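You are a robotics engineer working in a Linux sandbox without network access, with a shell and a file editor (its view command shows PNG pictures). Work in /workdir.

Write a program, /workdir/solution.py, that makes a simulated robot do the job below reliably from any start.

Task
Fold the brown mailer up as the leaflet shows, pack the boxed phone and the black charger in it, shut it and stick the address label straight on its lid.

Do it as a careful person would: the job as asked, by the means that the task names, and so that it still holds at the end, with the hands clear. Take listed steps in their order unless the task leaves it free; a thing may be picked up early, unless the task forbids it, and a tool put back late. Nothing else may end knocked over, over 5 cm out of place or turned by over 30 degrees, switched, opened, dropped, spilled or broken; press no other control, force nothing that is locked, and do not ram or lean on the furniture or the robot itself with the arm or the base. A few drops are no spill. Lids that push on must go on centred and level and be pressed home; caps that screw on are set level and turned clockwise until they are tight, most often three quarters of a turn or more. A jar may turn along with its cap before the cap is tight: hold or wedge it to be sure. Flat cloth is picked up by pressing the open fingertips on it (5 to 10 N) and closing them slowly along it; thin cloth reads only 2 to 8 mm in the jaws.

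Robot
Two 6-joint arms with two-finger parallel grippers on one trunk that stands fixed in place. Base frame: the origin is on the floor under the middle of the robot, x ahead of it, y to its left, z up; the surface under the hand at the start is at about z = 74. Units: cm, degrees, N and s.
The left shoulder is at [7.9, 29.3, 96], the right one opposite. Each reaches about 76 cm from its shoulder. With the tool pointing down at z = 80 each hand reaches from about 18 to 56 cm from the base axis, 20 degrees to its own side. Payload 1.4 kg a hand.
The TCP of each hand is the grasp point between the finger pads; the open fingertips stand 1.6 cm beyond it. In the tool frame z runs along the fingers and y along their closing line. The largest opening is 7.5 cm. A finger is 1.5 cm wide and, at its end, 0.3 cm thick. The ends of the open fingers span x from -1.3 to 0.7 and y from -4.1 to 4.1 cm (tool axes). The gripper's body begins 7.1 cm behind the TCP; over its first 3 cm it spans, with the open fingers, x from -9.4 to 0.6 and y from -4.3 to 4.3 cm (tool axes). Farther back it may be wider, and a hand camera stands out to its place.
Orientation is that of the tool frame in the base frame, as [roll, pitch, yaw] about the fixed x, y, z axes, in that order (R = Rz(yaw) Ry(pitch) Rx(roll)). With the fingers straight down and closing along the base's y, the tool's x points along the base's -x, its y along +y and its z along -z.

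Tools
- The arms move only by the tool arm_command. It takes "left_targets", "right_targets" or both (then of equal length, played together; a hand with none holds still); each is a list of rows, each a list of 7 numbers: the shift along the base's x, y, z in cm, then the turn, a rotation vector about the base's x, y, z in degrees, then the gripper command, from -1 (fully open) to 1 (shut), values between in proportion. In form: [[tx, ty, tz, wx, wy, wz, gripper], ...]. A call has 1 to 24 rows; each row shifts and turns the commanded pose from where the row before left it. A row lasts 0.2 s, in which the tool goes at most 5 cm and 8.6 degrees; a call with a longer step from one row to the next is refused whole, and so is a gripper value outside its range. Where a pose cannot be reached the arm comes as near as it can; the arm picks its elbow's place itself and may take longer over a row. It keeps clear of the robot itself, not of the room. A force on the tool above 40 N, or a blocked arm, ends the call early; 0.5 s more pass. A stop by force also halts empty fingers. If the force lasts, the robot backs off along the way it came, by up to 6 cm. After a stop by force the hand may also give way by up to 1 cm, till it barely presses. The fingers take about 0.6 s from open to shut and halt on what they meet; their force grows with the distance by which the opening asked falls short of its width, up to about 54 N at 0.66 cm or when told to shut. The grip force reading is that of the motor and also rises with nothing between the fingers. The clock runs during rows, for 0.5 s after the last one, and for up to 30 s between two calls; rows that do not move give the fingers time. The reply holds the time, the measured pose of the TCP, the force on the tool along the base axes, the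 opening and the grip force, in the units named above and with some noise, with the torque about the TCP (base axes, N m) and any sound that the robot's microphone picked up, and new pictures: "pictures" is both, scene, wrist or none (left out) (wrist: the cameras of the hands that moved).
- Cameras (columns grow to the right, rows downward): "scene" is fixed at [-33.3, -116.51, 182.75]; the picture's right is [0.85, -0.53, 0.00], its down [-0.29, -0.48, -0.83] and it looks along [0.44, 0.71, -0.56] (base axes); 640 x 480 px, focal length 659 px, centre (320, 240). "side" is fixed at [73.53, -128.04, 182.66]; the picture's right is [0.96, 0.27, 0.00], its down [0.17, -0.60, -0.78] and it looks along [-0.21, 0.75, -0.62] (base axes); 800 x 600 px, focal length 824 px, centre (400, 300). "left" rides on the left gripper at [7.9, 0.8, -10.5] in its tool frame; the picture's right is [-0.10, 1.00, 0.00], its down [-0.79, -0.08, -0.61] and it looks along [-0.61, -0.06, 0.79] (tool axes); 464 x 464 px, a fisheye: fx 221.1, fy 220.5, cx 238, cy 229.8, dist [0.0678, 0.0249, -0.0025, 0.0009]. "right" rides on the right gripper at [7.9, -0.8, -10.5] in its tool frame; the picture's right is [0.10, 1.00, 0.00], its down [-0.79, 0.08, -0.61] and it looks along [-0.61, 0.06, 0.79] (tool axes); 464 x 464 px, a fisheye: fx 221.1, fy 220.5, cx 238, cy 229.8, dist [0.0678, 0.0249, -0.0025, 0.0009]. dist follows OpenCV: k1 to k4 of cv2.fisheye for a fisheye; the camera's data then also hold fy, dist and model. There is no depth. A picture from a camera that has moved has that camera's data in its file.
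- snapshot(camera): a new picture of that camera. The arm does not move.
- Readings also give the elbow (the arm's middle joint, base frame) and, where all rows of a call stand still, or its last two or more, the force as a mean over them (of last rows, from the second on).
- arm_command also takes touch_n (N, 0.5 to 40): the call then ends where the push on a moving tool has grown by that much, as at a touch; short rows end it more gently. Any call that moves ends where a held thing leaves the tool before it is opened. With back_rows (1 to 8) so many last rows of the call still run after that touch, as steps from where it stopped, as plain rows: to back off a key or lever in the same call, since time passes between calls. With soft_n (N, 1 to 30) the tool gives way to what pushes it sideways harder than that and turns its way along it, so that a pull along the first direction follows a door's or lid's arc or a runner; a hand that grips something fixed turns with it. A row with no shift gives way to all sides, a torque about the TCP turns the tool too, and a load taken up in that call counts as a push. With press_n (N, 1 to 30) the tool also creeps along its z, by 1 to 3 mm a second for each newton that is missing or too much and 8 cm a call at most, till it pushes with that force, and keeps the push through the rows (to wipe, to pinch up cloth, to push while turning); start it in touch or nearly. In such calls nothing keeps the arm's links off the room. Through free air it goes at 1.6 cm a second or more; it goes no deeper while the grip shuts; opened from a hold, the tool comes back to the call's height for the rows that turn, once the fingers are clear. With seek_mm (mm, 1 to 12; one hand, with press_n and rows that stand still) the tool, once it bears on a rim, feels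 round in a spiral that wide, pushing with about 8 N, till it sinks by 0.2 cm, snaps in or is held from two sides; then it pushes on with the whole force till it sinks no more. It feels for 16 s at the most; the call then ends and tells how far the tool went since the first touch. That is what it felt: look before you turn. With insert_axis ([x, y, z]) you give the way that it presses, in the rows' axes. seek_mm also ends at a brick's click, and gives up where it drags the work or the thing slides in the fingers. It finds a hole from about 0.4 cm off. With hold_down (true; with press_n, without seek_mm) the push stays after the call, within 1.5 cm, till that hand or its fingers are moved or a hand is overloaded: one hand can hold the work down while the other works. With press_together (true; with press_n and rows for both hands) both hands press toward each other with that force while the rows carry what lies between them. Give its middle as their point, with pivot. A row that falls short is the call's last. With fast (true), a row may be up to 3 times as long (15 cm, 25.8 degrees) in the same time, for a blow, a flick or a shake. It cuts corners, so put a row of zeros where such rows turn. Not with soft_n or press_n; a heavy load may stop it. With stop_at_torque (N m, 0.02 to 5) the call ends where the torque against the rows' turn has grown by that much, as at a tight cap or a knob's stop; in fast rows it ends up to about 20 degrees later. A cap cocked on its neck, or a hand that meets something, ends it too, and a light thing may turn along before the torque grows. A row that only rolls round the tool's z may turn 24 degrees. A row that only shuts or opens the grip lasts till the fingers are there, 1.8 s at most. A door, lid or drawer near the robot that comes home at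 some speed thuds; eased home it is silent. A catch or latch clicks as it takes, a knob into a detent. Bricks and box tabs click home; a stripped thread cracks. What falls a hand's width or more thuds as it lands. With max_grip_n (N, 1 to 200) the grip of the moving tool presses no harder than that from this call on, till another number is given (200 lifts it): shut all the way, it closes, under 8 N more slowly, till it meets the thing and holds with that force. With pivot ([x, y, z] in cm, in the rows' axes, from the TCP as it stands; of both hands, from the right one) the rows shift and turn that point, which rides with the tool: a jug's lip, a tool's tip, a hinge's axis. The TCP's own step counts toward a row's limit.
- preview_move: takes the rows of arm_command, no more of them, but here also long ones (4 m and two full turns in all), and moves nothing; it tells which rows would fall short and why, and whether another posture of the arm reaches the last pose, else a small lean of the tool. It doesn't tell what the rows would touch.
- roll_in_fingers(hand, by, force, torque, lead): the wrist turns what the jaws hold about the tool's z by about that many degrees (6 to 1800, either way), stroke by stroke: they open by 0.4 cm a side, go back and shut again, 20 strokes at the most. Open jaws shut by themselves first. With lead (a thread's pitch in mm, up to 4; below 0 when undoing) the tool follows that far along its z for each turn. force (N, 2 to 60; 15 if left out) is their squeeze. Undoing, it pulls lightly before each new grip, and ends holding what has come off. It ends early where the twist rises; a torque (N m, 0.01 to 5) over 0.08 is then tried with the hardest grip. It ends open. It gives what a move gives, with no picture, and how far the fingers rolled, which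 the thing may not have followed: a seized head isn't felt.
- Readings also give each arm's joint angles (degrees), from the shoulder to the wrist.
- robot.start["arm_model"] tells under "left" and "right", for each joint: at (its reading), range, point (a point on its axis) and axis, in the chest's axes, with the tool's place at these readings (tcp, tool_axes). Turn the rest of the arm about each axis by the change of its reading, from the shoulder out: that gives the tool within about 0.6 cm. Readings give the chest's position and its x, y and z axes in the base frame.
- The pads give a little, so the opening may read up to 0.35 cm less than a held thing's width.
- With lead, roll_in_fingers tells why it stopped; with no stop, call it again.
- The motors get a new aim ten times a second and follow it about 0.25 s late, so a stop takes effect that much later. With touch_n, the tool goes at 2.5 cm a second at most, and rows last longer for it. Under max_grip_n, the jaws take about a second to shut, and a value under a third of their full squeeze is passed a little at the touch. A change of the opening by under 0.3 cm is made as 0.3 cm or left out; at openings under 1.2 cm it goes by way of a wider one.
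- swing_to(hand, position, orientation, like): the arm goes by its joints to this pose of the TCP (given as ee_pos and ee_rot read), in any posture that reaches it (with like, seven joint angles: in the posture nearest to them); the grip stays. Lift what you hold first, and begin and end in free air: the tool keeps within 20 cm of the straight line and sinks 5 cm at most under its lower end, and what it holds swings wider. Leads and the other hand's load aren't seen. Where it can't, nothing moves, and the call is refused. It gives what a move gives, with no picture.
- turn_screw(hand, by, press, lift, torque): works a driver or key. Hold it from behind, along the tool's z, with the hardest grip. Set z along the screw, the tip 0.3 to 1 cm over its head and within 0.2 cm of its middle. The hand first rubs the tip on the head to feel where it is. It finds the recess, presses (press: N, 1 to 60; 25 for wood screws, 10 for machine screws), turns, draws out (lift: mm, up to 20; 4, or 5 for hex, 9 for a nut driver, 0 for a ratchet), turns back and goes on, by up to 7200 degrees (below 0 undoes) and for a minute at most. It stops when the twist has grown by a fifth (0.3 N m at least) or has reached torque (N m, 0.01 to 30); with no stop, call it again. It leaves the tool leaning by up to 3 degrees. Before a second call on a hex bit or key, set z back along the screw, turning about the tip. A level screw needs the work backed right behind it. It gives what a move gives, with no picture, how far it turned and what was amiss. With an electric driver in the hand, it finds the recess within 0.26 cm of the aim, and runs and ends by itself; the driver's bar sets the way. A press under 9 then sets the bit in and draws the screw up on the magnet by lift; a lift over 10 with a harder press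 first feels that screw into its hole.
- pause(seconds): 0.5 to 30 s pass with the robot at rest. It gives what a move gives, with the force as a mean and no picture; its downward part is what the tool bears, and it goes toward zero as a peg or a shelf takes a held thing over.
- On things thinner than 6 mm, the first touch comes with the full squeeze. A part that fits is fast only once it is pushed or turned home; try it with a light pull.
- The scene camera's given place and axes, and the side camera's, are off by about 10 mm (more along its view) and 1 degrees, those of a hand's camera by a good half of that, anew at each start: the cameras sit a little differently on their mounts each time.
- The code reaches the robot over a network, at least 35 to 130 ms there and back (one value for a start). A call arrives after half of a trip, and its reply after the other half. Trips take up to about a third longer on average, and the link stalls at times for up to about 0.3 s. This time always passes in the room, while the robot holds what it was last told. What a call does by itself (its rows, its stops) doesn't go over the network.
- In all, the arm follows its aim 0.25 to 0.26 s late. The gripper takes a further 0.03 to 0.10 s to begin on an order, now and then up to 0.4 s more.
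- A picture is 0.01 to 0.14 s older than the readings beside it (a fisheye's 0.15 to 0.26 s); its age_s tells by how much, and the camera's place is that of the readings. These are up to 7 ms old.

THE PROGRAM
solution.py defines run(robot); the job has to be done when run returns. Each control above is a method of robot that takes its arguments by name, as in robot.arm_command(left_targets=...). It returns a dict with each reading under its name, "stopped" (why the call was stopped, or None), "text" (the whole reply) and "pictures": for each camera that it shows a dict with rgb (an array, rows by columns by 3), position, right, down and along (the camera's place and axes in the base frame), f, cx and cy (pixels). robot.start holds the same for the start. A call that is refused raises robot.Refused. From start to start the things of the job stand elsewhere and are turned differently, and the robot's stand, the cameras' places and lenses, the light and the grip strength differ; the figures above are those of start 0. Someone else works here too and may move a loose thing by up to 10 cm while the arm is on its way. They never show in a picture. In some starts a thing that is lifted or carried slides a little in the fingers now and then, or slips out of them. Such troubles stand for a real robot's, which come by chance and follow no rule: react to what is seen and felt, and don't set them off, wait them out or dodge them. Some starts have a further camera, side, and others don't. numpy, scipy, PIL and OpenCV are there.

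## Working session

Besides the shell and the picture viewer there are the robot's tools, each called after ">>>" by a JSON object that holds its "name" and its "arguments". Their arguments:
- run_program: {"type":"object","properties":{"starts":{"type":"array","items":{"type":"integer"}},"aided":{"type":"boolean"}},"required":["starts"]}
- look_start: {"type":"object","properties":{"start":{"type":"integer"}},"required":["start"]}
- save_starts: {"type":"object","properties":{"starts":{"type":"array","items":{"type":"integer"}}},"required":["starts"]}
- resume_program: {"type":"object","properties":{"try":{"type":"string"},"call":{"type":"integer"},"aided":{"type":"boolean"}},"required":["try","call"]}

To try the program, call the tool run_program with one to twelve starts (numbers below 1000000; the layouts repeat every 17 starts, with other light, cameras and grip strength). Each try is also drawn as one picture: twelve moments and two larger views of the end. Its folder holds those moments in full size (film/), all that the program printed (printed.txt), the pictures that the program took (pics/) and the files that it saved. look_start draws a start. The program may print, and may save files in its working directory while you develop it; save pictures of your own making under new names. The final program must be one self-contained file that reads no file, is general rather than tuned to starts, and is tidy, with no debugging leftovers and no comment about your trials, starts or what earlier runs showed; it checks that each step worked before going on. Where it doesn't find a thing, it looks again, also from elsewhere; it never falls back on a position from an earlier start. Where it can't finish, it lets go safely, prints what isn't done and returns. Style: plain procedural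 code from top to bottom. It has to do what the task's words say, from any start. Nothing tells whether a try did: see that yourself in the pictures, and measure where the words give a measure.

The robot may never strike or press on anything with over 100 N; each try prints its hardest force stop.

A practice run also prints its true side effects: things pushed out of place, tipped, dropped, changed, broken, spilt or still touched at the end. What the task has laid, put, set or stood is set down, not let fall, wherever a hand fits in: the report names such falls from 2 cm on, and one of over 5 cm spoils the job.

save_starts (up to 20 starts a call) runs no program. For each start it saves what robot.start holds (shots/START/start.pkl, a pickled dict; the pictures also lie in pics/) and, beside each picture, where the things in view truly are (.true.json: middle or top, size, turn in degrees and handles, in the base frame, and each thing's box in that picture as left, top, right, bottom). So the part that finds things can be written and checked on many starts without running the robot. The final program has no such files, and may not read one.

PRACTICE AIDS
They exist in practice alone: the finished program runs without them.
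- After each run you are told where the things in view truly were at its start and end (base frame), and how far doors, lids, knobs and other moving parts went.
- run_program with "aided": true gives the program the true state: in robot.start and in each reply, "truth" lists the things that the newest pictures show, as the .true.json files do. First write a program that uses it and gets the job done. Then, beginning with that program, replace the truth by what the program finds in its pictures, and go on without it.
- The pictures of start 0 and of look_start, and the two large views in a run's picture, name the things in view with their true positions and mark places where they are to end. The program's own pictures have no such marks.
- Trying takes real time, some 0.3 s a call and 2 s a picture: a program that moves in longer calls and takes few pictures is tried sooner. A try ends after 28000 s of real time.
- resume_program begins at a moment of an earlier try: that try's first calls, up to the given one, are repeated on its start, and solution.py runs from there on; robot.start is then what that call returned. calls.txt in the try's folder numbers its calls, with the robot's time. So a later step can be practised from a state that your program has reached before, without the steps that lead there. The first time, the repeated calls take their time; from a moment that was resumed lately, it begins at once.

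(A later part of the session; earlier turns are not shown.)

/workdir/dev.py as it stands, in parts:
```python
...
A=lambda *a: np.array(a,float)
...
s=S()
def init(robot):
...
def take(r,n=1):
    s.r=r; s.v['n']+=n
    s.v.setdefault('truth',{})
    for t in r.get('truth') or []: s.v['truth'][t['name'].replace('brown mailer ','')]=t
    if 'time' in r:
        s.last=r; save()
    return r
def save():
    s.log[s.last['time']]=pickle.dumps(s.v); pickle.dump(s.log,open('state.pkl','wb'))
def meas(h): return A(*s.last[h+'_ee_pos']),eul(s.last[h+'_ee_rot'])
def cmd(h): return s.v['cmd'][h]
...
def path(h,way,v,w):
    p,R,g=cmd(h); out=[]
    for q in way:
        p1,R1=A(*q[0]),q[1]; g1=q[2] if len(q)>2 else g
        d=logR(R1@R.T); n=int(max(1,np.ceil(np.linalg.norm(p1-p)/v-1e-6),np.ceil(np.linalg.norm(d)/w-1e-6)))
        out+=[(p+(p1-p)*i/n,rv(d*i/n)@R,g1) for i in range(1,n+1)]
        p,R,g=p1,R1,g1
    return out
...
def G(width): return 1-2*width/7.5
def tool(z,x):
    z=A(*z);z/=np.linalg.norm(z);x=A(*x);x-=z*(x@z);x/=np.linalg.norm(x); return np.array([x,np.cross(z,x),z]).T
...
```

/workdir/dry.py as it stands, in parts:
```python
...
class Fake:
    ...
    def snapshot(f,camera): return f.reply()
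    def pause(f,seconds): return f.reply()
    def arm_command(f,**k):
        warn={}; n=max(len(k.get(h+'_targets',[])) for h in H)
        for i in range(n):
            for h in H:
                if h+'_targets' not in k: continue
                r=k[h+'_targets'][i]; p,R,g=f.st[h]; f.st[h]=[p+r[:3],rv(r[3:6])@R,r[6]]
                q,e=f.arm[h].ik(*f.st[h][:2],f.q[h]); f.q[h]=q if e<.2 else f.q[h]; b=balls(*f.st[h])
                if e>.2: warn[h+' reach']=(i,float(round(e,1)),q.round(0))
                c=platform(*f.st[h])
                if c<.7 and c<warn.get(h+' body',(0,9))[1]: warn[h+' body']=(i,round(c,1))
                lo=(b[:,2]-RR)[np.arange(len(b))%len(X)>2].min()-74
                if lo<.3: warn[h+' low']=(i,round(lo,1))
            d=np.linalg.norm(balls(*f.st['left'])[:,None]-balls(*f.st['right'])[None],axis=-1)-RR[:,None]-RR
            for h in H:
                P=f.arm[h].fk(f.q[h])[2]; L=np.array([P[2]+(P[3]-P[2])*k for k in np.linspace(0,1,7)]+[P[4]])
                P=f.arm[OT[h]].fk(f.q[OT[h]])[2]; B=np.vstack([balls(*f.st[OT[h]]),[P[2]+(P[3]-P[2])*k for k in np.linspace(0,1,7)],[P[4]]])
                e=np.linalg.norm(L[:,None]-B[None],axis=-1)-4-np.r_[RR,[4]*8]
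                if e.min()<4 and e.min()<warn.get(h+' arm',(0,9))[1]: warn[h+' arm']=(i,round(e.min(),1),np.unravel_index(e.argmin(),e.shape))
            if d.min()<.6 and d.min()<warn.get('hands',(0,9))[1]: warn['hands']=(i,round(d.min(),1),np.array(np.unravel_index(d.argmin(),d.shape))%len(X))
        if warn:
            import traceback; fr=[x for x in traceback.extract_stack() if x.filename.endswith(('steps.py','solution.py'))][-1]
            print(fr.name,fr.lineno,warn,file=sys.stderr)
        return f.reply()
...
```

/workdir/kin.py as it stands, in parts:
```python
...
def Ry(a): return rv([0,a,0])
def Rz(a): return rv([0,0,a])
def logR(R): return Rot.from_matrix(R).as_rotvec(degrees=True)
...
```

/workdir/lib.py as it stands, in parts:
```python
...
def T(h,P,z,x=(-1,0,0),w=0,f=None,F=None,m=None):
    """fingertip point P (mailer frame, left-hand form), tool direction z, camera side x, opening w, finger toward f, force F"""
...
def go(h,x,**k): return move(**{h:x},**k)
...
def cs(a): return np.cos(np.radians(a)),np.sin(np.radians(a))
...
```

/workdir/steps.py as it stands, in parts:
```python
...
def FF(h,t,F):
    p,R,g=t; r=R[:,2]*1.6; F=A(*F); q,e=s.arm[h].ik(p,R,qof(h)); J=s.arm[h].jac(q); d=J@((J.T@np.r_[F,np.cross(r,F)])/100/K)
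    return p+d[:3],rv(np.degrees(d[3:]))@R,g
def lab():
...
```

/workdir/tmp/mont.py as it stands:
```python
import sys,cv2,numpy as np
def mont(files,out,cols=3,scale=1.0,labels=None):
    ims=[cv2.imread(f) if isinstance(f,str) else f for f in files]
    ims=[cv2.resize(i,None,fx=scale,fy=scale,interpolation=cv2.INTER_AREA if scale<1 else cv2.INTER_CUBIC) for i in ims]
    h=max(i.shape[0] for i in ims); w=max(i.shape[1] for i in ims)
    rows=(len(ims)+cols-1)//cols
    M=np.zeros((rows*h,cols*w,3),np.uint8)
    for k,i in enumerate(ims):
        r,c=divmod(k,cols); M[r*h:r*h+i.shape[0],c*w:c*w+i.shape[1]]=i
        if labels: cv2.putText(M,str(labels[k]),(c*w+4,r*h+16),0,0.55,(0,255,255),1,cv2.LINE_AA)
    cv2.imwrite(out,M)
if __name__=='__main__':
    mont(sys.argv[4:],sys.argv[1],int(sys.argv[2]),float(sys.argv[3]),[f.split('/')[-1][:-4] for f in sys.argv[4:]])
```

>>> {"name": "resume_program", "arguments": {"try": "066_start0", "call": 335, "aided": true}}

```text
start 0: the program ran to its end; ended at 465 s after 11 calls; force stops 0; side effects: parcel label is still touched; black charger was let fall 2 cm into its place; picture: runs/069_start0/film.png
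truly, at the start (base frame, cm): brown mailer middle [36.8, 4.6, 74.1], turned -67.0 degrees; boxed phone middle [41.8, -31.6, 74.8], turned -22.0 degrees; brown mailer inside top [37.1, 4.8, 74.3], turned -67.0 degrees; black charger middle [25.6, -16.5, 75.0], turned -101.0 degrees; address label middle [35.1, 44.9, 81.5], turned -98.0 degrees; brown mailer left outer wall middle [31.7, 16.7, 74.1], turned to -0.0 degrees (shut 90.0, open 0.0); brown mailer right front ear middle [33.5, -9.6, 74.1], turned to -0.0 degrees (shut 90.0, open 0.0); brown mailer left back ear middle [40.0, 18.9, 74.1], turned to 0.0 degrees (shut 90.0, open 0.0); brown mailer left wall top middle [30.3, 20.0, 74.1], turned to 0.0 degrees (shut 90.0, open 0.0); brown mailer left inner wall middle [29.0, 23.3, 74.1], turned to 0.0 degrees (shut 90.0, open 0.0); brown mailer left front ear middle [24.3, 12.3, 74.1], turned to -0.0 degrees (shut 90.0, open 0.0); brown mailer back wall middle [44.8, 8.0, 74.1], turned to -0.0 degrees (shut 90.0, open 0.0); brown mailer right outer wall middle [41.8, -7.4, 74.1], turned to -0.0 degrees (shut 90.0, open 0.0); brown mailer right wall top middle [43.2, -10.8, 74.1], turned to 0.0 degrees (shut 90.0, open 0.0); brown mailer left lid wing middle [48.3, 21.5, 74.1], turned to 0.0 degrees (shut 90.0, open 0.0); brown mailer right inner wall middle [44.6, -14.0, 74.1], turned to 0.0 degrees (shut 90.0, open 0.0)
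truly, at the end (base frame, cm): brown mailer middle [37.4, 5.8, 74.1], turned -94.0 degrees; address label middle [36.2, 4.2, 85.3], turned -119.0 degrees; brown mailer lid middle [37.4, 5.8, 80.4], turned to 91.3 degrees (shut 90.0, open 0.0); brown mailer front wall middle [31.9, 6.2, 77.4], turned to 89.2 degrees (shut 90.0, open 0.0); brown mailer tuck flap middle [32.2, 6.1, 77.3], turned to 88.3 degrees (shut 90.0, open 0.0); brown mailer right wall top middle [36.7, -3.7, 80.7], turned to 81.2 degrees (shut 90.0, open 0.0); brown mailer right lid wing middle [36.9, -2.7, 78.0], turned to 93.2 degrees (shut 90.0, open 0.0); brown mailer right inner wall middle [36.8, -3.3, 77.6], turned to 98.1 degrees (shut 90.0, open 0.0); brown mailer left wall top middle [38.0, 15.3, 80.7], turned to 81.8 degrees (shut 90.0, open 0.0); brown mailer right outer wall middle [36.7, -4.0, 77.4], turned to 89.6 degrees (shut 90.0, open 0.0); brown mailer back wall middle [42.7, 5.5, 77.4], turned to 91.2 degrees (shut 90.0, open 0.0); brown mailer left inner wall middle [37.9, 14.9, 77.6], turned to 97.5 degrees (shut 90.0, open 0.0); brown mailer left outer wall middle [38.0, 15.6, 77.4], turned to 89.6 degrees (shut 90.0, open 0.0); key mat middle [41.9, -59.5, 78.7], turned -90.0 degrees; inner frame middle [44.8, -59.5, 78.1], turned -90.0 degrees; front cover middle [44.8, -59.5, 78.2], turned -90.0 degrees
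truly, parts that move: brown mailer left outer wall turns from 90 (shut) to 0 (open) degrees: -0 at the start, -0 to 89.6 on the way, 89.6 at the end; brown mailer right front ear turns from 90 (shut) to 0 (open) degrees: -0 at the start, -0 to -0 on the way, -0 at the end; brown mailer left back ear turns from 90 (shut) to 0 (open) degrees: 0 at the start, 0 to 0 on the way, 0 at the end; brown mailer left wall top turns from 90 (shut) to 0 (open) degrees: 0 at the start, 0 to 81.8 on the way, 81.8 at the end; brown mailer left inner wall turns from 90 (shut) to 0 (open) degrees: 0 at the start, 0 to 97.5 on the way, 97.5 at the end; brown mailer left front ear turns from 90 (shut) to 0 (open) degrees: -0 at the start, -0 to -0 on the way, -0 at the end; brown mailer back wall turns from 90 (shut) to 0 (open) degrees: -0 at the start, -0 to 91.2 on the way, 91.2 at the end; brown mailer right outer wall turns from 90 (shut) to 0 (open) degrees: -0 at the start, -0 to 89.6 on the way, 89.6 at the end
resumed 450.8 450.6
#325  [side] 
   L [36.4, 45.3, 88.5] -92.0 47 [84.8, 92.1] feeder [36.7, 44.0, 77.7]
#327  [side] 
   L [53.7, 22.9, 88.3] -118.0 50 [84.6, 92.1] feeder [36.7, 44.0, 77.7]
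#329  [side] 
   L [49.1, 13.9, 89.4] -118.0 37 [86.3, 92.6] feeder [36.7, 44.0, 77.7]
#331  [side] 
   L [47.9, 14.8, 87.4] -119.0 62 [83.2, 91.6] feeder [36.7, 44.0, 77.7]
#333  [side] 
#334  [left] 
   L [36.2, 4.2, 85.3] -119.0 48 [81.6, 89.0] feeder [36.7, 44.0, 77.7]
```

```bash
cd /workdir; ls runs/069*/pics | tr '\n' ' '; python - <<'E'
import sys,glob,cv2,os; sys.path.insert(0,'/workdir/tmp')
from mont import mont
fs=sorted(glob.glob('/workdir/runs/069*/pics/*.png'))
ims=[];lb=[]
for f in fs:
    i=cv2.imread(f)
    if 'side' in f: i=cv2.resize(i[60:340,300:580],(464,464),interpolation=cv2.INTER_CUBIC)
    elif 'left' in f: i=i[::-1,::-1].copy()
    else: continue
    ims.append(i); lb.append(os.path.basename(f))
mont(ims[-8:],'/workdir/tmp/a.png',4,1.0,lb[-8:])
E
```

```text
402_left.json 402_left.png 404_side.json 404_side.png 406_side.json 406_side.png 408_side.json 408_side.png 410_side.json 410_side.png 412_side.json 412_side.png 413_left.json 413_left.png 
```

View /workdir/tmp/a.png

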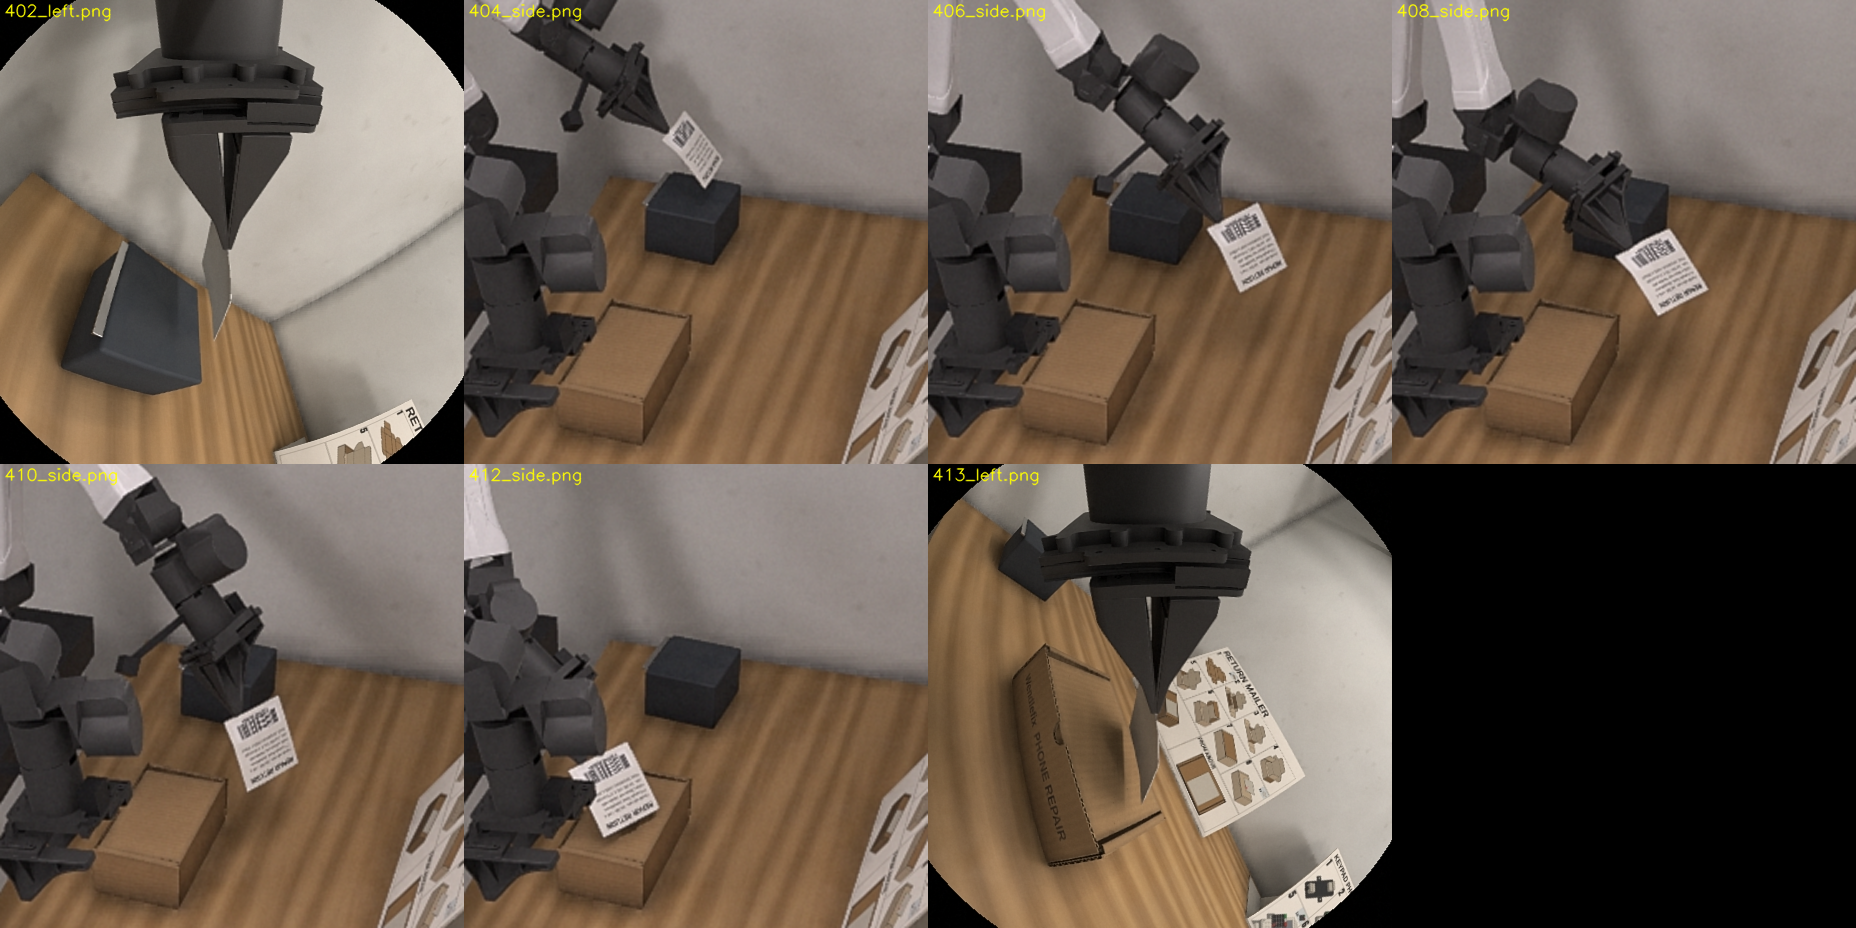

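```bash
cd /workdir; cat > solution.py <<'E'
import sys; sys.path.insert(0,'/workdir')
from steps import *
def run(robot):
    init(robot); h='left'; c=A(35.1,44.9,81.5); Q=Rz(-8)
    def P(p,dz=0,du=0):
        R=Q@Ry(p)@Rz(15)@tool((1,0,0),(0,-1,0)); co,n=cs(p); return c+Q@A(-1.53-1.5*co+du,-2,1.5*n+dz)-R[:,2]*1.6,R,1
    def state(say):
        r=s.last; take(robot.snapshot(camera=h)); t=s.v['truth']['address label']; f=s.v['truth']['label feeder']
        print(say,'F',A(*r[h+'_contact_force']).round(0),'M',A(*r[h+'_torque']).round(1),'lag',(meas(h)[0]-cmd(h)[0]).round(1),t['centre'],t['foot_top_z'],f['centre'],r[h+'_gripper_width'])
        return t['foot_top_z'][0]>81.7 or abs(f['centre'][0]-t['centre'][0])>4.5
    for p,d,Ns in ((20,(-1,0,.2),(0,7,11,15)),(60,(-.3,0,1),(0,5,9,13)),(115,(.7,0,.7),(0,4,8,12))):
        pp=logR(Q.T@cmd(h)[1]@(Rz(15)@tool((1,0,0),(0,-1,0))).T)[1]
        go(h,[P(a) for a in np.linspace(pp,p,6)],v=1)
        for N in Ns:
            go(h,FF(h,P(p),Q@A(*d)*N),v=.7,hold=6)
            if state(f'{p} {N}'): return
        go(h,P(p),v=1)
E
python dry.py 066 319 2>&1 | tail -3
```

```text
run 17 {'left reach': (1, 1.4, array([-61.,  40., 172., -88.,  41.,  61.])), 'left body': (0, -1.4)}
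run 13 {'left reach': (0, 1.4, array([-61.,  40., 172., -88.,  41.,  61.])), 'left body': (0, -1.0)}
dry ok
```

```bash
cd /workdir; sed -i 's/((20,(-1,0,.2)/((38,(-1,0,.2)/' solution.py; python dry.py 066 319 2>&1 | tail -3
```

```text
dry ok
```

>>> {"name": "resume_program", "arguments": {"try": "066_start0", "call": 328, "aided": true}}

```text
start 0: the program ran to its end; ended at 484 s after 30 calls; force stops 0; side effects: parcel label is still touched; black charger was let fall 2 cm into its place; picture: runs/070_start0/film.png
truly, at the start (base frame, cm): brown mailer middle [36.8, 4.6, 74.1], turned -67.0 degrees; boxed phone middle [41.8, -31.6, 74.8], turned -22.0 degrees; brown mailer inside top [37.1, 4.8, 74.3], turned -67.0 degrees; black charger middle [25.6, -16.5, 75.0], turned -101.0 degrees; address label middle [35.1, 44.9, 81.5], turned -98.0 degrees; brown mailer left outer wall middle [31.7, 16.7, 74.1], turned to -0.0 degrees (shut 90.0, open 0.0); brown mailer right front ear middle [33.5, -9.6, 74.1], turned to -0.0 degrees (shut 90.0, open 0.0); brown mailer left back ear middle [40.0, 18.9, 74.1], turned to 0.0 degrees (shut 90.0, open 0.0); brown mailer left wall top middle [30.3, 20.0, 74.1], turned to 0.0 degrees (shut 90.0, open 0.0); brown mailer left inner wall middle [29.0, 23.3, 74.1], turned to 0.0 degrees (shut 90.0, open 0.0); brown mailer left front ear middle [24.3, 12.3, 74.1], turned to -0.0 degrees (shut 90.0, open 0.0); brown mailer back wall middle [44.8, 8.0, 74.1], turned to -0.0 degrees (shut 90.0, open 0.0); brown mailer right outer wall middle [41.8, -7.4, 74.1], turned to -0.0 degrees (shut 90.0, open 0.0); brown mailer right wall top middle [43.2, -10.8, 74.1], turned to 0.0 degrees (shut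 90.0, open 0.0); brown mailer left lid wing middle [48.3, 21.5, 74.1], turned to 0.0 degrees (shut 90.0, open 0.0); brown mailer right inner wall middle [44.6, -14.0, 74.1], turned to 0.0 degrees (shut 90.0, open 0.0)
truly, at the end (base frame, cm): address label middle [35.5, 44.9, 82.9], turned -98.0 degrees; label feeder middle [38.7, 44.4, 77.7], turned -98.0 degrees; brown mailer right wall top middle [36.7, -3.7, 80.7], turned to 81.2 degrees (shut 90.0, open 0.0); brown mailer left wall top middle [38.0, 15.3, 80.7], turned to 81.8 degrees (shut 90.0, open 0.0); brown mailer left outer wall middle [38.0, 15.6, 77.4], turned to 89.6 degrees (shut 90.0, open 0.0); brown mailer right outer wall middle [36.7, -4.0, 77.4], turned to 89.6 degrees (shut 90.0, open 0.0); brown mailer left inner wall middle [37.9, 14.9, 77.6], turned to 97.5 degrees (shut 90.0, open 0.0); brown mailer right lid wing middle [36.9, -2.7, 78.0], turned to 93.2 degrees (shut 90.0, open 0.0); brown mailer lid middle [37.4, 5.8, 80.4], turned to 91.3 degrees (shut 90.0, open 0.0); brown mailer front wall middle [31.9, 6.2, 77.4], turned to 89.2 degrees (shut 90.0, open 0.0); brown mailer tuck flap middle [32.2, 6.1, 77.3], turned to 88.3 degrees (shut 90.0, open 0.0); brown mailer back wall middle [42.7, 5.5, 77.4], turned to 91.2 degrees (shut 90.0, open 0.0); key mat middle [41.9, -59.5, 78.7], turned -90.0 degrees; inner frame middle [44.8, -59.5, 78.1], turned -90.0 degrees; front cover middle [44.8, -59.5, 78.2], turned -90.0 degrees; phone body middle [44.8, -59.5, 77.4], turned -90.0 degrees
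truly, parts that move: brown mailer left outer wall turns from 90 (shut) to 0 (open) degrees: -0 at the start, -0 to 89.6 on the way, 89.6 at the end; brown mailer right front ear turns from 90 (shut) to 0 (open) degrees: -0 at the start, -0 to -0 on the way, -0 at the end; brown mailer left back ear turns from 90 (shut) to 0 (open) degrees: 0 at the start, 0 to 0 on the way, 0 at the end; brown mailer left wall top turns from 90 (shut) to 0 (open) degrees: 0 at the start, 0 to 81.8 on the way, 81.8 at the end; brown mailer left inner wall turns from 90 (shut) to 0 (open) degrees: 0 at the start, 0 to 97.5 on the way, 97.5 at the end; brown mailer left front ear turns from 90 (shut) to 0 (open) degrees: -0 at the start, -0 to -0 on the way, -0 at the end; brown mailer back wall turns from 90 (shut) to 0 (open) degrees: -0 at the start, -0 to 91.2 on the way, 91.2 at the end; brown mailer right outer wall turns from 90 (shut) to 0 (open) degrees: -0 at the start, -0 to 89.6 on the way, 89.6 at the end
resumed 444.9 444.8
38 0 F [-5.  1.  1.] M [ 0.1 -0.1  0. ] lag [-0.2 -0.2 -0. ] [35.3, 44.9, 82.4] [81.4, 83.4] [38.7, 44.4, 77.7] 0.03
38 7 F [-2. -2.  4.] M [ 0.  -0.1  0. ] lag [ 0.7 -0.2  1. ] [35.3, 44.9, 82.4] [81.4, 83.4] [38.7, 44.4, 77.7] 0.03
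38 11 F [-1.  0.  4.] M [-0.1 -0.1 -0.1] lag [ 1.3 -0.1  1.5] [35.3, 44.9, 82.4] [81.4, 83.4] [38.7, 44.4, 77.7] 0.03
38 15 F [ 4. -2.  4.] M [-0.  -0.2 -0.1] lag [ 1.8 -0.2  2.1] [35.3, 44.9, 82.4] [81.4, 83.4] [38.7, 44.4, 77.7] 0.03
60 0 F [-4. -1.  3.] M [-0. -0. -0.] lag [-0.2 -0.2  0.2] [35.5, 44.9, 82.8] [81.4, 84.2] [38.7, 44.4, 77.7] 0.03
60 5 F [-3. -2. -2.] M [ 0.1 -0.   0.1] lag [-1.1 -0.9 -0.8] [35.5, 44.9, 82.8] [81.4, 84.2] [38.7, 44.4, 77.7] 0.03
60 9 F [-3. -2. -2.] M [0.  0.1 0. ] lag [-1.9 -1.3 -1.7] [35.5, 44.9, 82.8] [81.4, 84.2] [38.7, 44.4, 77.7] 0.03
60 13 F [-3. -2. -6.] M [0.1 0.1 0.1] lag [-2.7 -1.8 -2.6] [35.5, 44.9, 82.8] [81.4, 84.2] [38.7, 44.4, 77.7] 0.03
115 0 F [-3.  0.  1.] M [-0. -0.  0.] lag [-0.1 -0.1  0.6] [35.5, 44.9, 82.9] [81.4, 84.4] [38.7, 44.4, 77.7] 0.03
115 4 F [-3. -0.  1.] M [-0.   0.   0.1] lag [-1.3 -0.2  0.2] [35.5, 44.9, 82.9] [81.4, 84.4] [38.7, 44.4, 77.7] 0.03
115 8 F [-2.  0. -0.] M [0.  0.1 0.1] lag [-2.6 -0.2 -0.2] [35.5, 44.9, 82.9] [81.4, 84.4] [38.7, 44.4, 77.7] 0.03
115 12 F [-3.  1. -0.] M [-0.   0.1  0. ] lag [-3.9 -0.3 -0.5] [35.5, 44.9, 82.9] [81.4, 84.4] [38.7, 44.4, 77.7] 0.03
```

```bash
cd /workdir; cat > solution.py <<'E'
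import sys; sys.path.insert(0,'/workdir')
from steps import *
def run(robot):
    init(robot); h='left'; c=A(35.1,44.9,81.5); Q=Rz(-8)
    def P(p,dz=0,du=0):
        R=Q@Ry(p)@Rz(15)@tool((1,0,0),(0,-1,0)); co,n=cs(p); return c+Q@A(-1.53-1.5*co+du,-2,1.5*n+dz)-R[:,2]*1.6,R,1
    def state(say):
        r=s.last; take(robot.snapshot(camera=h)); t=s.v['truth']['address label']; f=s.v['truth']['label feeder']
        print(say,'F',A(*r[h+'_contact_force']).round(0),'M',A(*r[h+'_torque']).round(1),'lag',(meas(h)[0]-cmd(h)[0]).round(1),t['centre'],t['foot_top_z'],f['centre'],r[h+'_gripper_width'])
        return t['foot_top_z'][0]>81.7 or abs(f['centre'][0]-t['centre'][0])>4.5
    go(h,[P(a) for a in np.linspace(35,115,9)],v=1); state('0')
    go(h,FF(h,P(115),Q@A(.7,0,.7)*8),v=1,hold=2); print(s.last['text']); state('8')
    go(h,cmd(h),hold=2); state('8 again')
    go(h,[P(115),FF(h,P(115),Q@A(.7,0,.7)*16)],v=1,hold=2)
    if state('16'): return
    go(h,[P(115),P(115,1.5,1.5),P(115,3,3)],v=.5,hold=2); state('3,3')
E
python dry.py 066 319 2>&1 | tail -3
```

```text
    p1,R1=A(*q[0]),q[1]; g1=q[2] if len(q)>2 else g
          ~^^^^^^^
TypeError: dev.<lambda>() argument after * must be an iterable, not numpy.float64
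```

```bash
cd /workdir; sed -i 's/go(h,cmd(h),hold=2)/go(h,tuple(cmd(h)),hold=2)/' solution.py; python dry.py 066 319 2>&1 | tail -3
```

```text
dry ok
```

>>> {"name": "resume_program", "arguments": {"try": "066_start0", "call": 328, "aided": true}}

```text
start 0: the program ran to its end; ended at 460 s after 10 calls; force stops 0; side effects: black charger was let fall 2 cm into its place; picture: runs/071_start0/film.png
truly, at the start (base frame, cm): brown mailer middle [36.8, 4.6, 74.1], turned -67.0 degrees; boxed phone middle [41.8, -31.6, 74.8], turned -22.0 degrees; brown mailer inside top [37.1, 4.8, 74.3], turned -67.0 degrees; black charger middle [25.6, -16.5, 75.0], turned -101.0 degrees; address label middle [35.1, 44.9, 81.5], turned -98.0 degrees; brown mailer left outer wall middle [31.7, 16.7, 74.1], turned to -0.0 degrees (shut 90.0, open 0.0); brown mailer right front ear middle [33.5, -9.6, 74.1], turned to -0.0 degrees (shut 90.0, open 0.0); brown mailer left back ear middle [40.0, 18.9, 74.1], turned to 0.0 degrees (shut 90.0, open 0.0); brown mailer left wall top middle [30.3, 20.0, 74.1], turned to 0.0 degrees (shut 90.0, open 0.0); brown mailer left inner wall middle [29.0, 23.3, 74.1], turned to 0.0 degrees (shut 90.0, open 0.0); brown mailer left front ear middle [24.3, 12.3, 74.1], turned to -0.0 degrees (shut 90.0, open 0.0); brown mailer back wall middle [44.8, 8.0, 74.1], turned to -0.0 degrees (shut 90.0, open 0.0); brown mailer right outer wall middle [41.8, -7.4, 74.1], turned to -0.0 degrees (shut 90.0, open 0.0); brown mailer right wall top middle [43.2, -10.8, 74.1], turned to 0.0 degrees (shut 90.0, open 0.0); brown mailer left lid wing middle [48.3, 21.5, 74.1], turned to 0.0 degrees (shut 90.0, open 0.0); brown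 mailer right inner wall middle [44.6, -14.0, 74.1], turned to 0.0 degrees (shut 90.0, open 0.0)
truly, at the end (base frame, cm): address label middle [35.9, 44.9, 83.5], turned -98.0 degrees; label feeder middle [38.9, 44.4, 78.1], turned -98.0 degrees; brown mailer right wall top middle [36.7, -3.7, 80.7], turned to 81.2 degrees (shut 90.0, open 0.0); brown mailer left wall top middle [38.0, 15.3, 80.7], turned to 81.8 degrees (shut 90.0, open 0.0); brown mailer left outer wall middle [38.0, 15.6, 77.4], turned to 89.6 degrees (shut 90.0, open 0.0); brown mailer right outer wall middle [36.7, -4.0, 77.4], turned to 89.6 degrees (shut 90.0, open 0.0); brown mailer left inner wall middle [37.9, 14.9, 77.6], turned to 97.5 degrees (shut 90.0, open 0.0); brown mailer lid middle [37.4, 5.8, 80.4], turned to 91.3 degrees (shut 90.0, open 0.0); brown mailer front wall middle [31.9, 6.2, 77.4], turned to 89.2 degrees (shut 90.0, open 0.0); brown mailer tuck flap middle [32.2, 6.1, 77.3], turned to 88.3 degrees (shut 90.0, open 0.0); brown mailer back wall middle [42.7, 5.5, 77.4], turned to 91.2 degrees (shut 90.0, open 0.0); key mat middle [41.9, -59.5, 78.7], turned -90.0 degrees; inner frame middle [44.8, -59.5, 78.1], turned -90.0 degrees; front cover middle [44.8, -59.5, 78.2], turned -90.0 degrees; phone body middle [44.8, -59.5, 77.4], turned -90.0 degrees; new display middle [47.8, -59.5, 77.9], turned -90.0 degrees
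truly, parts that move: brown mailer left outer wall turns from 90 (shut) to 0 (open) degrees: -0 at the start, -0 to 89.6 on the way, 89.6 at the end; brown mailer right front ear turns from 90 (shut) to 0 (open) degrees: -0 at the start, -0 to -0 on the way, -0 at the end; brown mailer left back ear turns from 90 (shut) to 0 (open) degrees: 0 at the start, 0 to 0 on the way, 0 at the end; brown mailer left wall top turns from 90 (shut) to 0 (open) degrees: 0 at the start, 0 to 81.8 on the way, 81.8 at the end; brown mailer left inner wall turns from 90 (shut) to 0 (open) degrees: 0 at the start, 0 to 97.5 on the way, 97.5 at the end; brown mailer left front ear turns from 90 (shut) to 0 (open) degrees: -0 at the start, -0 to -0 on the way, -0 at the end; brown mailer back wall turns from 90 (shut) to 0 (open) degrees: -0 at the start, -0 to 91.2 on the way, 91.2 at the end; brown mailer right outer wall turns from 90 (shut) to 0 (open) degrees: -0 at the start, -0 to 89.6 on the way, 89.6 at the end
resumed 444.9 444.8
0 F [-3. -1.  2.] M [-0.  0.  0.] lag [-0.1 -0.1  0.7] [35.5, 44.9, 82.9] [81.4, 84.5] [38.7, 44.4, 77.7] 0.03
time: 450.6
left_ee_pos: [34.72, 42.42, 84.93]
left_ee_rot: [154.4, 13.8, -104.7]
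left_contact_force: [-4.7, -0.6, -0.9]
left_mean force: [-4.9, 0.77, -1.34]
left_torque: [-0.03, 0.06, 0.03]
left_gripper_width: 0.03
left_grip_force: 53.9
left_joint angles: [-17.5, 33.6, 0.0, 94.4, 68.0, 114.3, 64.5]
left_elbow: [21.8, 35.01, 118.0]
right_ee_pos: [32.86, -25.75, 95.41]
right_ee_rot: [179.9, 9.6, 176.2]
right_contact_force: [0.2, 0.2, -0.9]
right_mean force: [-0.71, 0.04, -0.67]
right_torque: [0.02, -0.05, 0.01]
right_gripper_width: 7.49
right_grip_force: 0.0
right_joint angles: [8.2, 1.0, 0.0, 108.6, 61.0, 91.9, 11.9]
right_elbow: [8.38, -29.59, 122.41]
left joints allow a turn about the tool's z of: [190.0, -50.0]
chest position: [-0.03, 0.02, 96.02]
chest axes: [[1.0, 0.0, 0.0001], [0.0, 1.0, 0.0], [-0.0001, 0.0, 1.0]]
8 F [-5. -1. -1.] M [-0.   0.1  0. ] lag [-2.6 -0.3 -0.2] [35.5, 44.9, 82.9] [81.4, 84.5] [38.7, 44.4, 77.7] 0.03
8 again F [-4.  1. -1.] M [0.  0.1 0. ] lag [-2.6 -0.3 -0.2] [35.5, 44.9, 82.9] [81.4, 84.5] [38.7, 44.4, 77.7] 0.03
16 F [-7.  0. -1.] M [0.  0.2 0.1] lag [-5.2 -0.4 -0.8] [35.5, 44.9, 82.9] [81.4, 84.5] [38.7, 44.4, 77.7] 0.03
3,3 F [-8.  1. -8.] M [-0.   0.  -0.1] lag [-1.6  0.2 -0.8] [35.9, 44.9, 83.5] [81.8, 85.3] [39.0, 44.4, 78.1] 0.0
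```

```bash
cd /workdir
cat > solution.py <<'E'
import sys; sys.path.insert(0,'/workdir')
from steps import *
def run(robot):
    init(robot); h='left'; c=A(35.1,44.9,81.5); Q=Rz(-8)
    def P(p,dz=0,du=0):
        R=Q@Ry(p)@Rz(15)@tool((1,0,0),(0,-1,0)); co,n=cs(p); return c+Q@A(-1.53-1.5*co+du,-2,1.5*n+dz)-R[:,2]*1.6,R,1
    def state(say):
        r=s.last; take(robot.snapshot(camera=h)); t=s.v['truth']['address label']; f=s.v['truth']['label feeder']
        print(say,'F',A(*r[h+'_contact_force']).round(0),'lag',(meas(h)[0]-cmd(h)[0]).round(1),t['centre'],t['foot_top_z'],f['centre'],f['tilt'],r[h+'_gripper_width'])
        return t['foot_top_z'][0]>82.7 or abs(f['centre'][0]-t['centre'][0])>4.5
    for d in (1,2,3,4,5):
        go(h,P(35,-.5,-d),v=1,hold=0)
        if state(f'back {d}'): return
E
python dry.py 066 319 2>&1 | tail -3
```

```text
run 12 {'left body': (0, -0.1)}
run 12 {'left body': (0, -1.0)}
dry ok
```

```bash
cd /workdir; python - <<'E'
s=open('solution.py').read()
s=s.replace("go(h,P(35,-.5,-d),v=1,hold=0)","go(h,FF(h,P(38),Q@A(-5.*d,0,-1.*d)),v=1,hold=0)")
open('solution.py','w').write(s)
s=open('steps.py').read()
s=s.replace("d=J@((J.T@np.r_[F,np.cross(r,F)])/100/K)\n    return p+d[:3],rv(np.degrees(d[3:]))@R,g","p,R=s.arm[h].fk(q+np.degrees((J.T@np.r_[F,np.cross(r,F)])/100/K))[:2]\n    return p,R,g")
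open('steps.py','w').write(s)
E
python dry.py 066 319 2>&1 | tail -3
```

```text
run 12 {'left body': (1, -0.7)}
run 12 {'left body': (1, -1.9)}
dry ok
```

```bash
cd /workdir; sed -i 's/P(38),Q@A(-5.\*d,0,-1.\*d)/P(46),Q@A(-5.*d,0,0)/' solution.py; python dry.py 066 319 2>&1 | tail -3
```

```text
run 12 {'left body': (1, 0.3)}
run 12 {'left body': (1, -1.0)}
dry ok
```

>>> {"name": "resume_program", "arguments": {"try": "066_start0", "call": 328, "aided": true}}

```text
start 0: the program crashed; ended at 450 s after 9 calls; force stops 0; side effects: parcel label is still touched; black charger was let fall 2 cm into its place; picture: runs/072_start0/film.png
truly, at the start (base frame, cm): brown mailer middle [36.8, 4.6, 74.1], turned -67.0 degrees; boxed phone middle [41.8, -31.6, 74.8], turned -22.0 degrees; brown mailer inside top [37.1, 4.8, 74.3], turned -67.0 degrees; black charger middle [25.6, -16.5, 75.0], turned -101.0 degrees; address label middle [35.1, 44.9, 81.5], turned -98.0 degrees; brown mailer left outer wall middle [31.7, 16.7, 74.1], turned to -0.0 degrees (shut 90.0, open 0.0); brown mailer right front ear middle [33.5, -9.6, 74.1], turned to -0.0 degrees (shut 90.0, open 0.0); brown mailer left back ear middle [40.0, 18.9, 74.1], turned to 0.0 degrees (shut 90.0, open 0.0); brown mailer left wall top middle [30.3, 20.0, 74.1], turned to 0.0 degrees (shut 90.0, open 0.0); brown mailer left inner wall middle [29.0, 23.3, 74.1], turned to 0.0 degrees (shut 90.0, open 0.0); brown mailer left front ear middle [24.3, 12.3, 74.1], turned to -0.0 degrees (shut 90.0, open 0.0); brown mailer back wall middle [44.8, 8.0, 74.1], turned to -0.0 degrees (shut 90.0, open 0.0); brown mailer right outer wall middle [41.8, -7.4, 74.1], turned to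 -0.0 degrees (shut 90.0, open 0.0); brown mailer right wall top middle [43.2, -10.8, 74.1], turned to 0.0 degrees (shut 90.0, open 0.0); brown mailer left lid wing middle [48.3, 21.5, 74.1], turned to 0.0 degrees (shut 90.0, open 0.0); brown mailer right inner wall middle [44.6, -14.0, 74.1], turned to 0.0 degrees (shut 90.0, open 0.0)
truly, at the end (base frame, cm): address label middle [35.4, 44.9, 82.5], turned -98.0 degrees; label feeder middle [38.7, 44.4, 77.7], turned -98.0 degrees; brown mailer right wall top middle [36.7, -3.7, 80.7], turned to 81.2 degrees (shut 90.0, open 0.0); brown mailer right outer wall middle [36.7, -4.0, 77.4], turned to 89.6 degrees (shut 90.0, open 0.0); brown mailer left wall top middle [38.0, 15.3, 80.7], turned to 81.8 degrees (shut 90.0, open 0.0); brown mailer left outer wall middle [38.0, 15.6, 77.4], turned to 89.6 degrees (shut 90.0, open 0.0); brown mailer left inner wall middle [37.9, 14.9, 77.6], turned to 97.5 degrees (shut 90.0, open 0.0); brown mailer lid middle [37.4, 5.8, 80.4], turned to 91.3 degrees (shut 90.0, open 0.0); brown mailer front wall middle [31.9, 6.2, 77.4], turned to 89.2 degrees (shut 90.0, open 0.0); brown mailer tuck flap middle [32.2, 6.1, 77.3], turned to 88.3 degrees (shut 90.0, open 0.0); brown mailer back wall middle [42.7, 5.5, 77.4], turned to 91.2 degrees (shut 90.0, open 0.0); key mat middle [41.9, -59.5, 78.7], turned -90.0 degrees; inner frame middle [44.8, -59.5, 78.1], turned -90.0 degrees; front cover middle [44.8, -59.5, 78.2], turned -90.0 degrees; phone body middle [44.8, -59.5, 77.4], turned -90.0 degrees; new display middle [47.8, -59.5, 77.9], turned -90.0 degrees
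truly, parts that move: brown mailer left outer wall turns from 90 (shut) to 0 (open) degrees: -0 at the start, -0 to 89.6 on the way, 89.6 at the end; brown mailer right front ear turns from 90 (shut) to 0 (open) degrees: -0 at the start, -0 to -0 on the way, -0 at the end; brown mailer left back ear turns from 90 (shut) to 0 (open) degrees: 0 at the start, 0 to 0 on the way, 0 at the end; brown mailer left wall top turns from 90 (shut) to 0 (open) degrees: 0 at the start, 0 to 81.8 on the way, 81.8 at the end; brown mailer left inner wall turns from 90 (shut) to 0 (open) degrees: 0 at the start, 0 to 97.5 on the way, 97.5 at the end; brown mailer left front ear turns from 90 (shut) to 0 (open) degrees: -0 at the start, -0 to -0 on the way, -0 at the end; brown mailer back wall turns from 90 (shut) to 0 (open) degrees: -0 at the start, -0 to 91.2 on the way, 91.2 at the end; brown mailer right outer wall turns from 90 (shut) to 0 (open) degrees: -0 at the start, -0 to 89.6 on the way, 89.6 at the end
resumed 444.9 444.8
back 1 F [-2.  0.  3.] lag [1.1 0.  1.3] [35.5, 44.9, 82.6] [81.4, 83.7] [38.7, 44.4, 77.7] 0 0.03
back 2 F [ 1. -3.  5.] lag [2.4 0.4 2.4] [35.5, 44.9, 82.6] [81.4, 83.7] [38.7, 44.4, 77.7] 0 0.03
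back 3 F [ 4. -3.  8.] lag [3.9 0.8 3.5] [35.5, 44.9, 82.6] [81.4, 83.7] [38.7, 44.4, 77.7] 0 0.03
back 4 F [ 7. -6. 10.] lag [5.3 1.2 4.4] [35.4, 44.9, 82.5] [81.4, 83.7] [38.7, 44.4, 77.7] 0 0.03
ODD left hand out of reach,  row 2 (row 2: the arm would meet the robot's body; short by 0.3 cm and 1.0 degrees) approached as far as the arm can
Traceback (most recent call last):
  File "solution.py", line 12, in run
    go(h,FF(h,P(46),Q@A(-5.*d,0,0)),v=1,hold=0)
    ~~^^^^^^^^^^^^^^^^^^^^^^^^^^^^^^^^^^^^^^^^^
  File "/workdir/lib.py", line 23, in go
    def go(h,x,**k): return move(**{h:x},**k)
                            ~~~~^^^^^^^^^^^^^
  File "/workdir/dev.py", line 67, in move
    if any('out of reach' in x for x in odd): raise RuntimeError('short')
                                              ^^^^^^^^^^^^^^^^^^^^^^^^^^^
RuntimeError: short
```

```bash
cd /workdir; python - <<'E'
s=open('dev.py').read()
s=s.replace("        s.last=r; save()\n","        s.last=r; save()\n        with open('log.pkl','ab') as f: pickle.dump(({k:v for k,v in r.items() if k not in('pictures','text','truth','arm_model')},s.v['cmd']),f)\n")
open('dev.py','w').write(s)
E
cat > solution.py <<'E'
import sys; sys.path.insert(0,'/workdir')
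from steps import *
def run(robot):
    init(robot); h='left'; c=A(35.1,44.9,81.5); Q=Rz(-8)
    def P(p,dz=0,du=0):
        R=Q@Ry(p)@Rz(15)@tool((1,0,0),(0,-1,0)); co,n=cs(p); return c+Q@A(-1.53-1.5*co+du,-2,1.5*n+dz)-R[:,2]*1.6,R,1
    def state(say):
        r=s.last; take(robot.snapshot(camera='side')); t=s.v['truth']['address label']; f=s.v['truth']['label feeder']
        print(say,'F',A(*r[h+'_contact_force']).round(0),'lag',(meas(h)[0]-cmd(h)[0]).round(1),t['centre'],t['foot_top_z'],f['centre'],f['tilt'],r[h+'_gripper_width'],r.get('heard'))
    go(h,[P(45),P(55)],v=1); state('0')
    go(h,P(55,8,2),v=10,fast=True); state('flick')
    take(robot.pause(seconds=1)); state('later')
E
python dry.py 066 319 2>&1 | tail -3
```

```text
dry ok
```

>>> {"name": "resume_program", "arguments": {"try": "066_start0", "call": 328, "aided": true}}

```text
start 0: the program ran to its end; ended at 449 s after 6 calls; force stops 0; side effects: black charger was let fall 2 cm into its place; picture: runs/073_start0/film.png
truly, at the start (base frame, cm): brown mailer middle [36.8, 4.6, 74.1], turned -67.0 degrees; boxed phone middle [41.8, -31.6, 74.8], turned -22.0 degrees; brown mailer inside top [37.1, 4.8, 74.3], turned -67.0 degrees; black charger middle [25.6, -16.5, 75.0], turned -101.0 degrees; address label middle [35.1, 44.9, 81.5], turned -98.0 degrees; brown mailer left outer wall middle [31.7, 16.7, 74.1], turned to -0.0 degrees (shut 90.0, open 0.0); brown mailer right front ear middle [33.5, -9.6, 74.1], turned to -0.0 degrees (shut 90.0, open 0.0); brown mailer left back ear middle [40.0, 18.9, 74.1], turned to 0.0 degrees (shut 90.0, open 0.0); brown mailer left wall top middle [30.3, 20.0, 74.1], turned to 0.0 degrees (shut 90.0, open 0.0); brown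 mailer left inner wall middle [29.0, 23.3, 74.1], turned to 0.0 degrees (shut 90.0, open 0.0); brown mailer left front ear middle [24.3, 12.3, 74.1], turned to -0.0 degrees (shut 90.0, open 0.0); brown mailer back wall middle [44.8, 8.0, 74.1], turned to -0.0 degrees (shut 90.0, open 0.0); brown mailer right outer wall middle [41.8, -7.4, 74.1], turned to -0.0 degrees (shut 90.0, open 0.0); brown mailer right wall top middle [43.2, -10.8, 74.1], turned to 0.0 degrees (shut 90.0, open 0.0); brown mailer left lid wing middle [48.3, 21.5, 74.1], turned to 0.0 degrees (shut 90.0, open 0.0); brown mailer right inner wall middle [44.6, -14.0, 74.1], turned to 0.0 degrees (shut 90.0, open 0.0)
truly, at the end (base frame, cm): address label middle [31.3, 42.7, 81.5], turned -90.0 degrees; label feeder middle [34.9, 42.8, 77.7], turned -90.0 degrees; brown mailer right wall top middle [36.7, -3.7, 80.7], turned to 81.2 degrees (shut 90.0, open 0.0); brown mailer right outer wall middle [36.7, -4.0, 77.4], turned to 89.6 degrees (shut 90.0, open 0.0); brown mailer left wall top middle [38.0, 15.3, 80.7], turned to 81.8 degrees (shut 90.0, open 0.0); brown mailer left outer wall middle [38.0, 15.6, 77.4], turned to 89.6 degrees (shut 90.0, open 0.0); brown mailer left inner wall middle [37.9, 14.9, 77.6], turned to 97.5 degrees (shut 90.0, open 0.0); brown mailer lid middle [37.4, 5.8, 80.4], turned to 91.3 degrees (shut 90.0, open 0.0); brown mailer front wall middle [31.9, 6.2, 77.4], turned to 89.2 degrees (shut 90.0, open 0.0); brown mailer tuck flap middle [32.2, 6.1, 77.3], turned to 88.3 degrees (shut 90.0, open 0.0); brown mailer back wall middle [42.7, 5.5, 77.4], turned to 91.2 degrees (shut 90.0, open 0.0); key mat middle [41.9, -59.5, 78.7], turned -90.0 degrees; inner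 frame middle [44.8, -59.5, 78.1], turned -90.0 degrees; front cover middle [44.8, -59.5, 78.2], turned -90.0 degrees; phone body middle [44.8, -59.5, 77.4], turned -90.0 degrees; new display middle [47.8, -59.5, 77.9], turned -90.0 degrees
truly, parts that move: brown mailer left outer wall turns from 90 (shut) to 0 (open) degrees: -0 at the start, -0 to 89.6 on the way, 89.6 at the end; brown mailer right front ear turns from 90 (shut) to 0 (open) degrees: -0 at the start, -0 to -0 on the way, -0 at the end; brown mailer left back ear turns from 90 (shut) to 0 (open) degrees: 0 at the start, 0 to 0 on the way, 0 at the end; brown mailer left wall top turns from 90 (shut) to 0 (open) degrees: 0 at the start, 0 to 81.8 on the way, 81.8 at the end; brown mailer left inner wall turns from 90 (shut) to 0 (open) degrees: 0 at the start, 0 to 97.5 on the way, 97.5 at the end; brown mailer left front ear turns from 90 (shut) to 0 (open) degrees: -0 at the start, -0 to -0 on the way, -0 at the end; brown mailer back wall turns from 90 (shut) to 0 (open) degrees: -0 at the start, -0 to 91.2 on the way, 91.2 at the end; brown mailer right outer wall turns from 90 (shut) to 0 (open) degrees: -0 at the start, -0 to 89.6 on the way, 89.6 at the end
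resumed 444.9 444.8
0 F [-5. -1.  4.] lag [-0.2 -0.2  0.2] [35.5, 44.9, 82.7] [81.4, 84.0] [38.7, 44.4, 77.7] 0 0.03 None
flick F [-2. -0. -4.] lag [-2.2  0.  -2.8] [31.3, 42.8, 82.5] [81.2, 83.7] [34.9, 42.8, 77.7] 0 0.99 None
later F [-1.  0. -1.] lag [-0.6 -0.  -0.9] [31.3, 42.7, 81.5] [81.4, 81.7] [34.9, 42.8, 77.7] 0 0.0 None
```

```bash
cd /workdir; cat > solution.py <<'E'
import sys; sys.path.insert(0,'/workdir')
from steps import *
def run(robot):
    init(robot); h='left'; c=A(35.1,44.9,81.5); Q=Rz(-8)
    def P(p,dz=0,du=0,w=0):
        R=Q@Ry(p)@Rz(15)@tool((1,0,0),(0,-1,0)); co,n=cs(p); return c+Q@A(-1.53-1.5*co+du,-2,1.5*n+dz)-R[:,2]*1.6,R,G(w)
    def state(say):
        r=s.last; take(robot.snapshot(camera='side')); t=s.v['truth']['address label']; f=s.v['truth']['label feeder']
        print(say,'F',A(*r[h+'_contact_force']).round(0),'lag',(meas(h)[0]-cmd(h)[0]).round(1),t['centre'],t['foot_top_z'],f['centre'],f['tilt'],r[h+'_gripper_width'],r.get('heard'))
        return t['foot_top_z'][0]>82.7
    go(h,P(35,.7,0,4),v=1,hold=1); state('0')
    go(h,P(35,.7),hold=4); state('pinch')
    for dz in (1.2,1.7,2.2,3):
        go(h,P(35,dz,dz*.2),hold=1)
        if state(str(dz)): break
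E
python dry.py 066 317 2>&1 | tail -3
```

```text
dry ok
```

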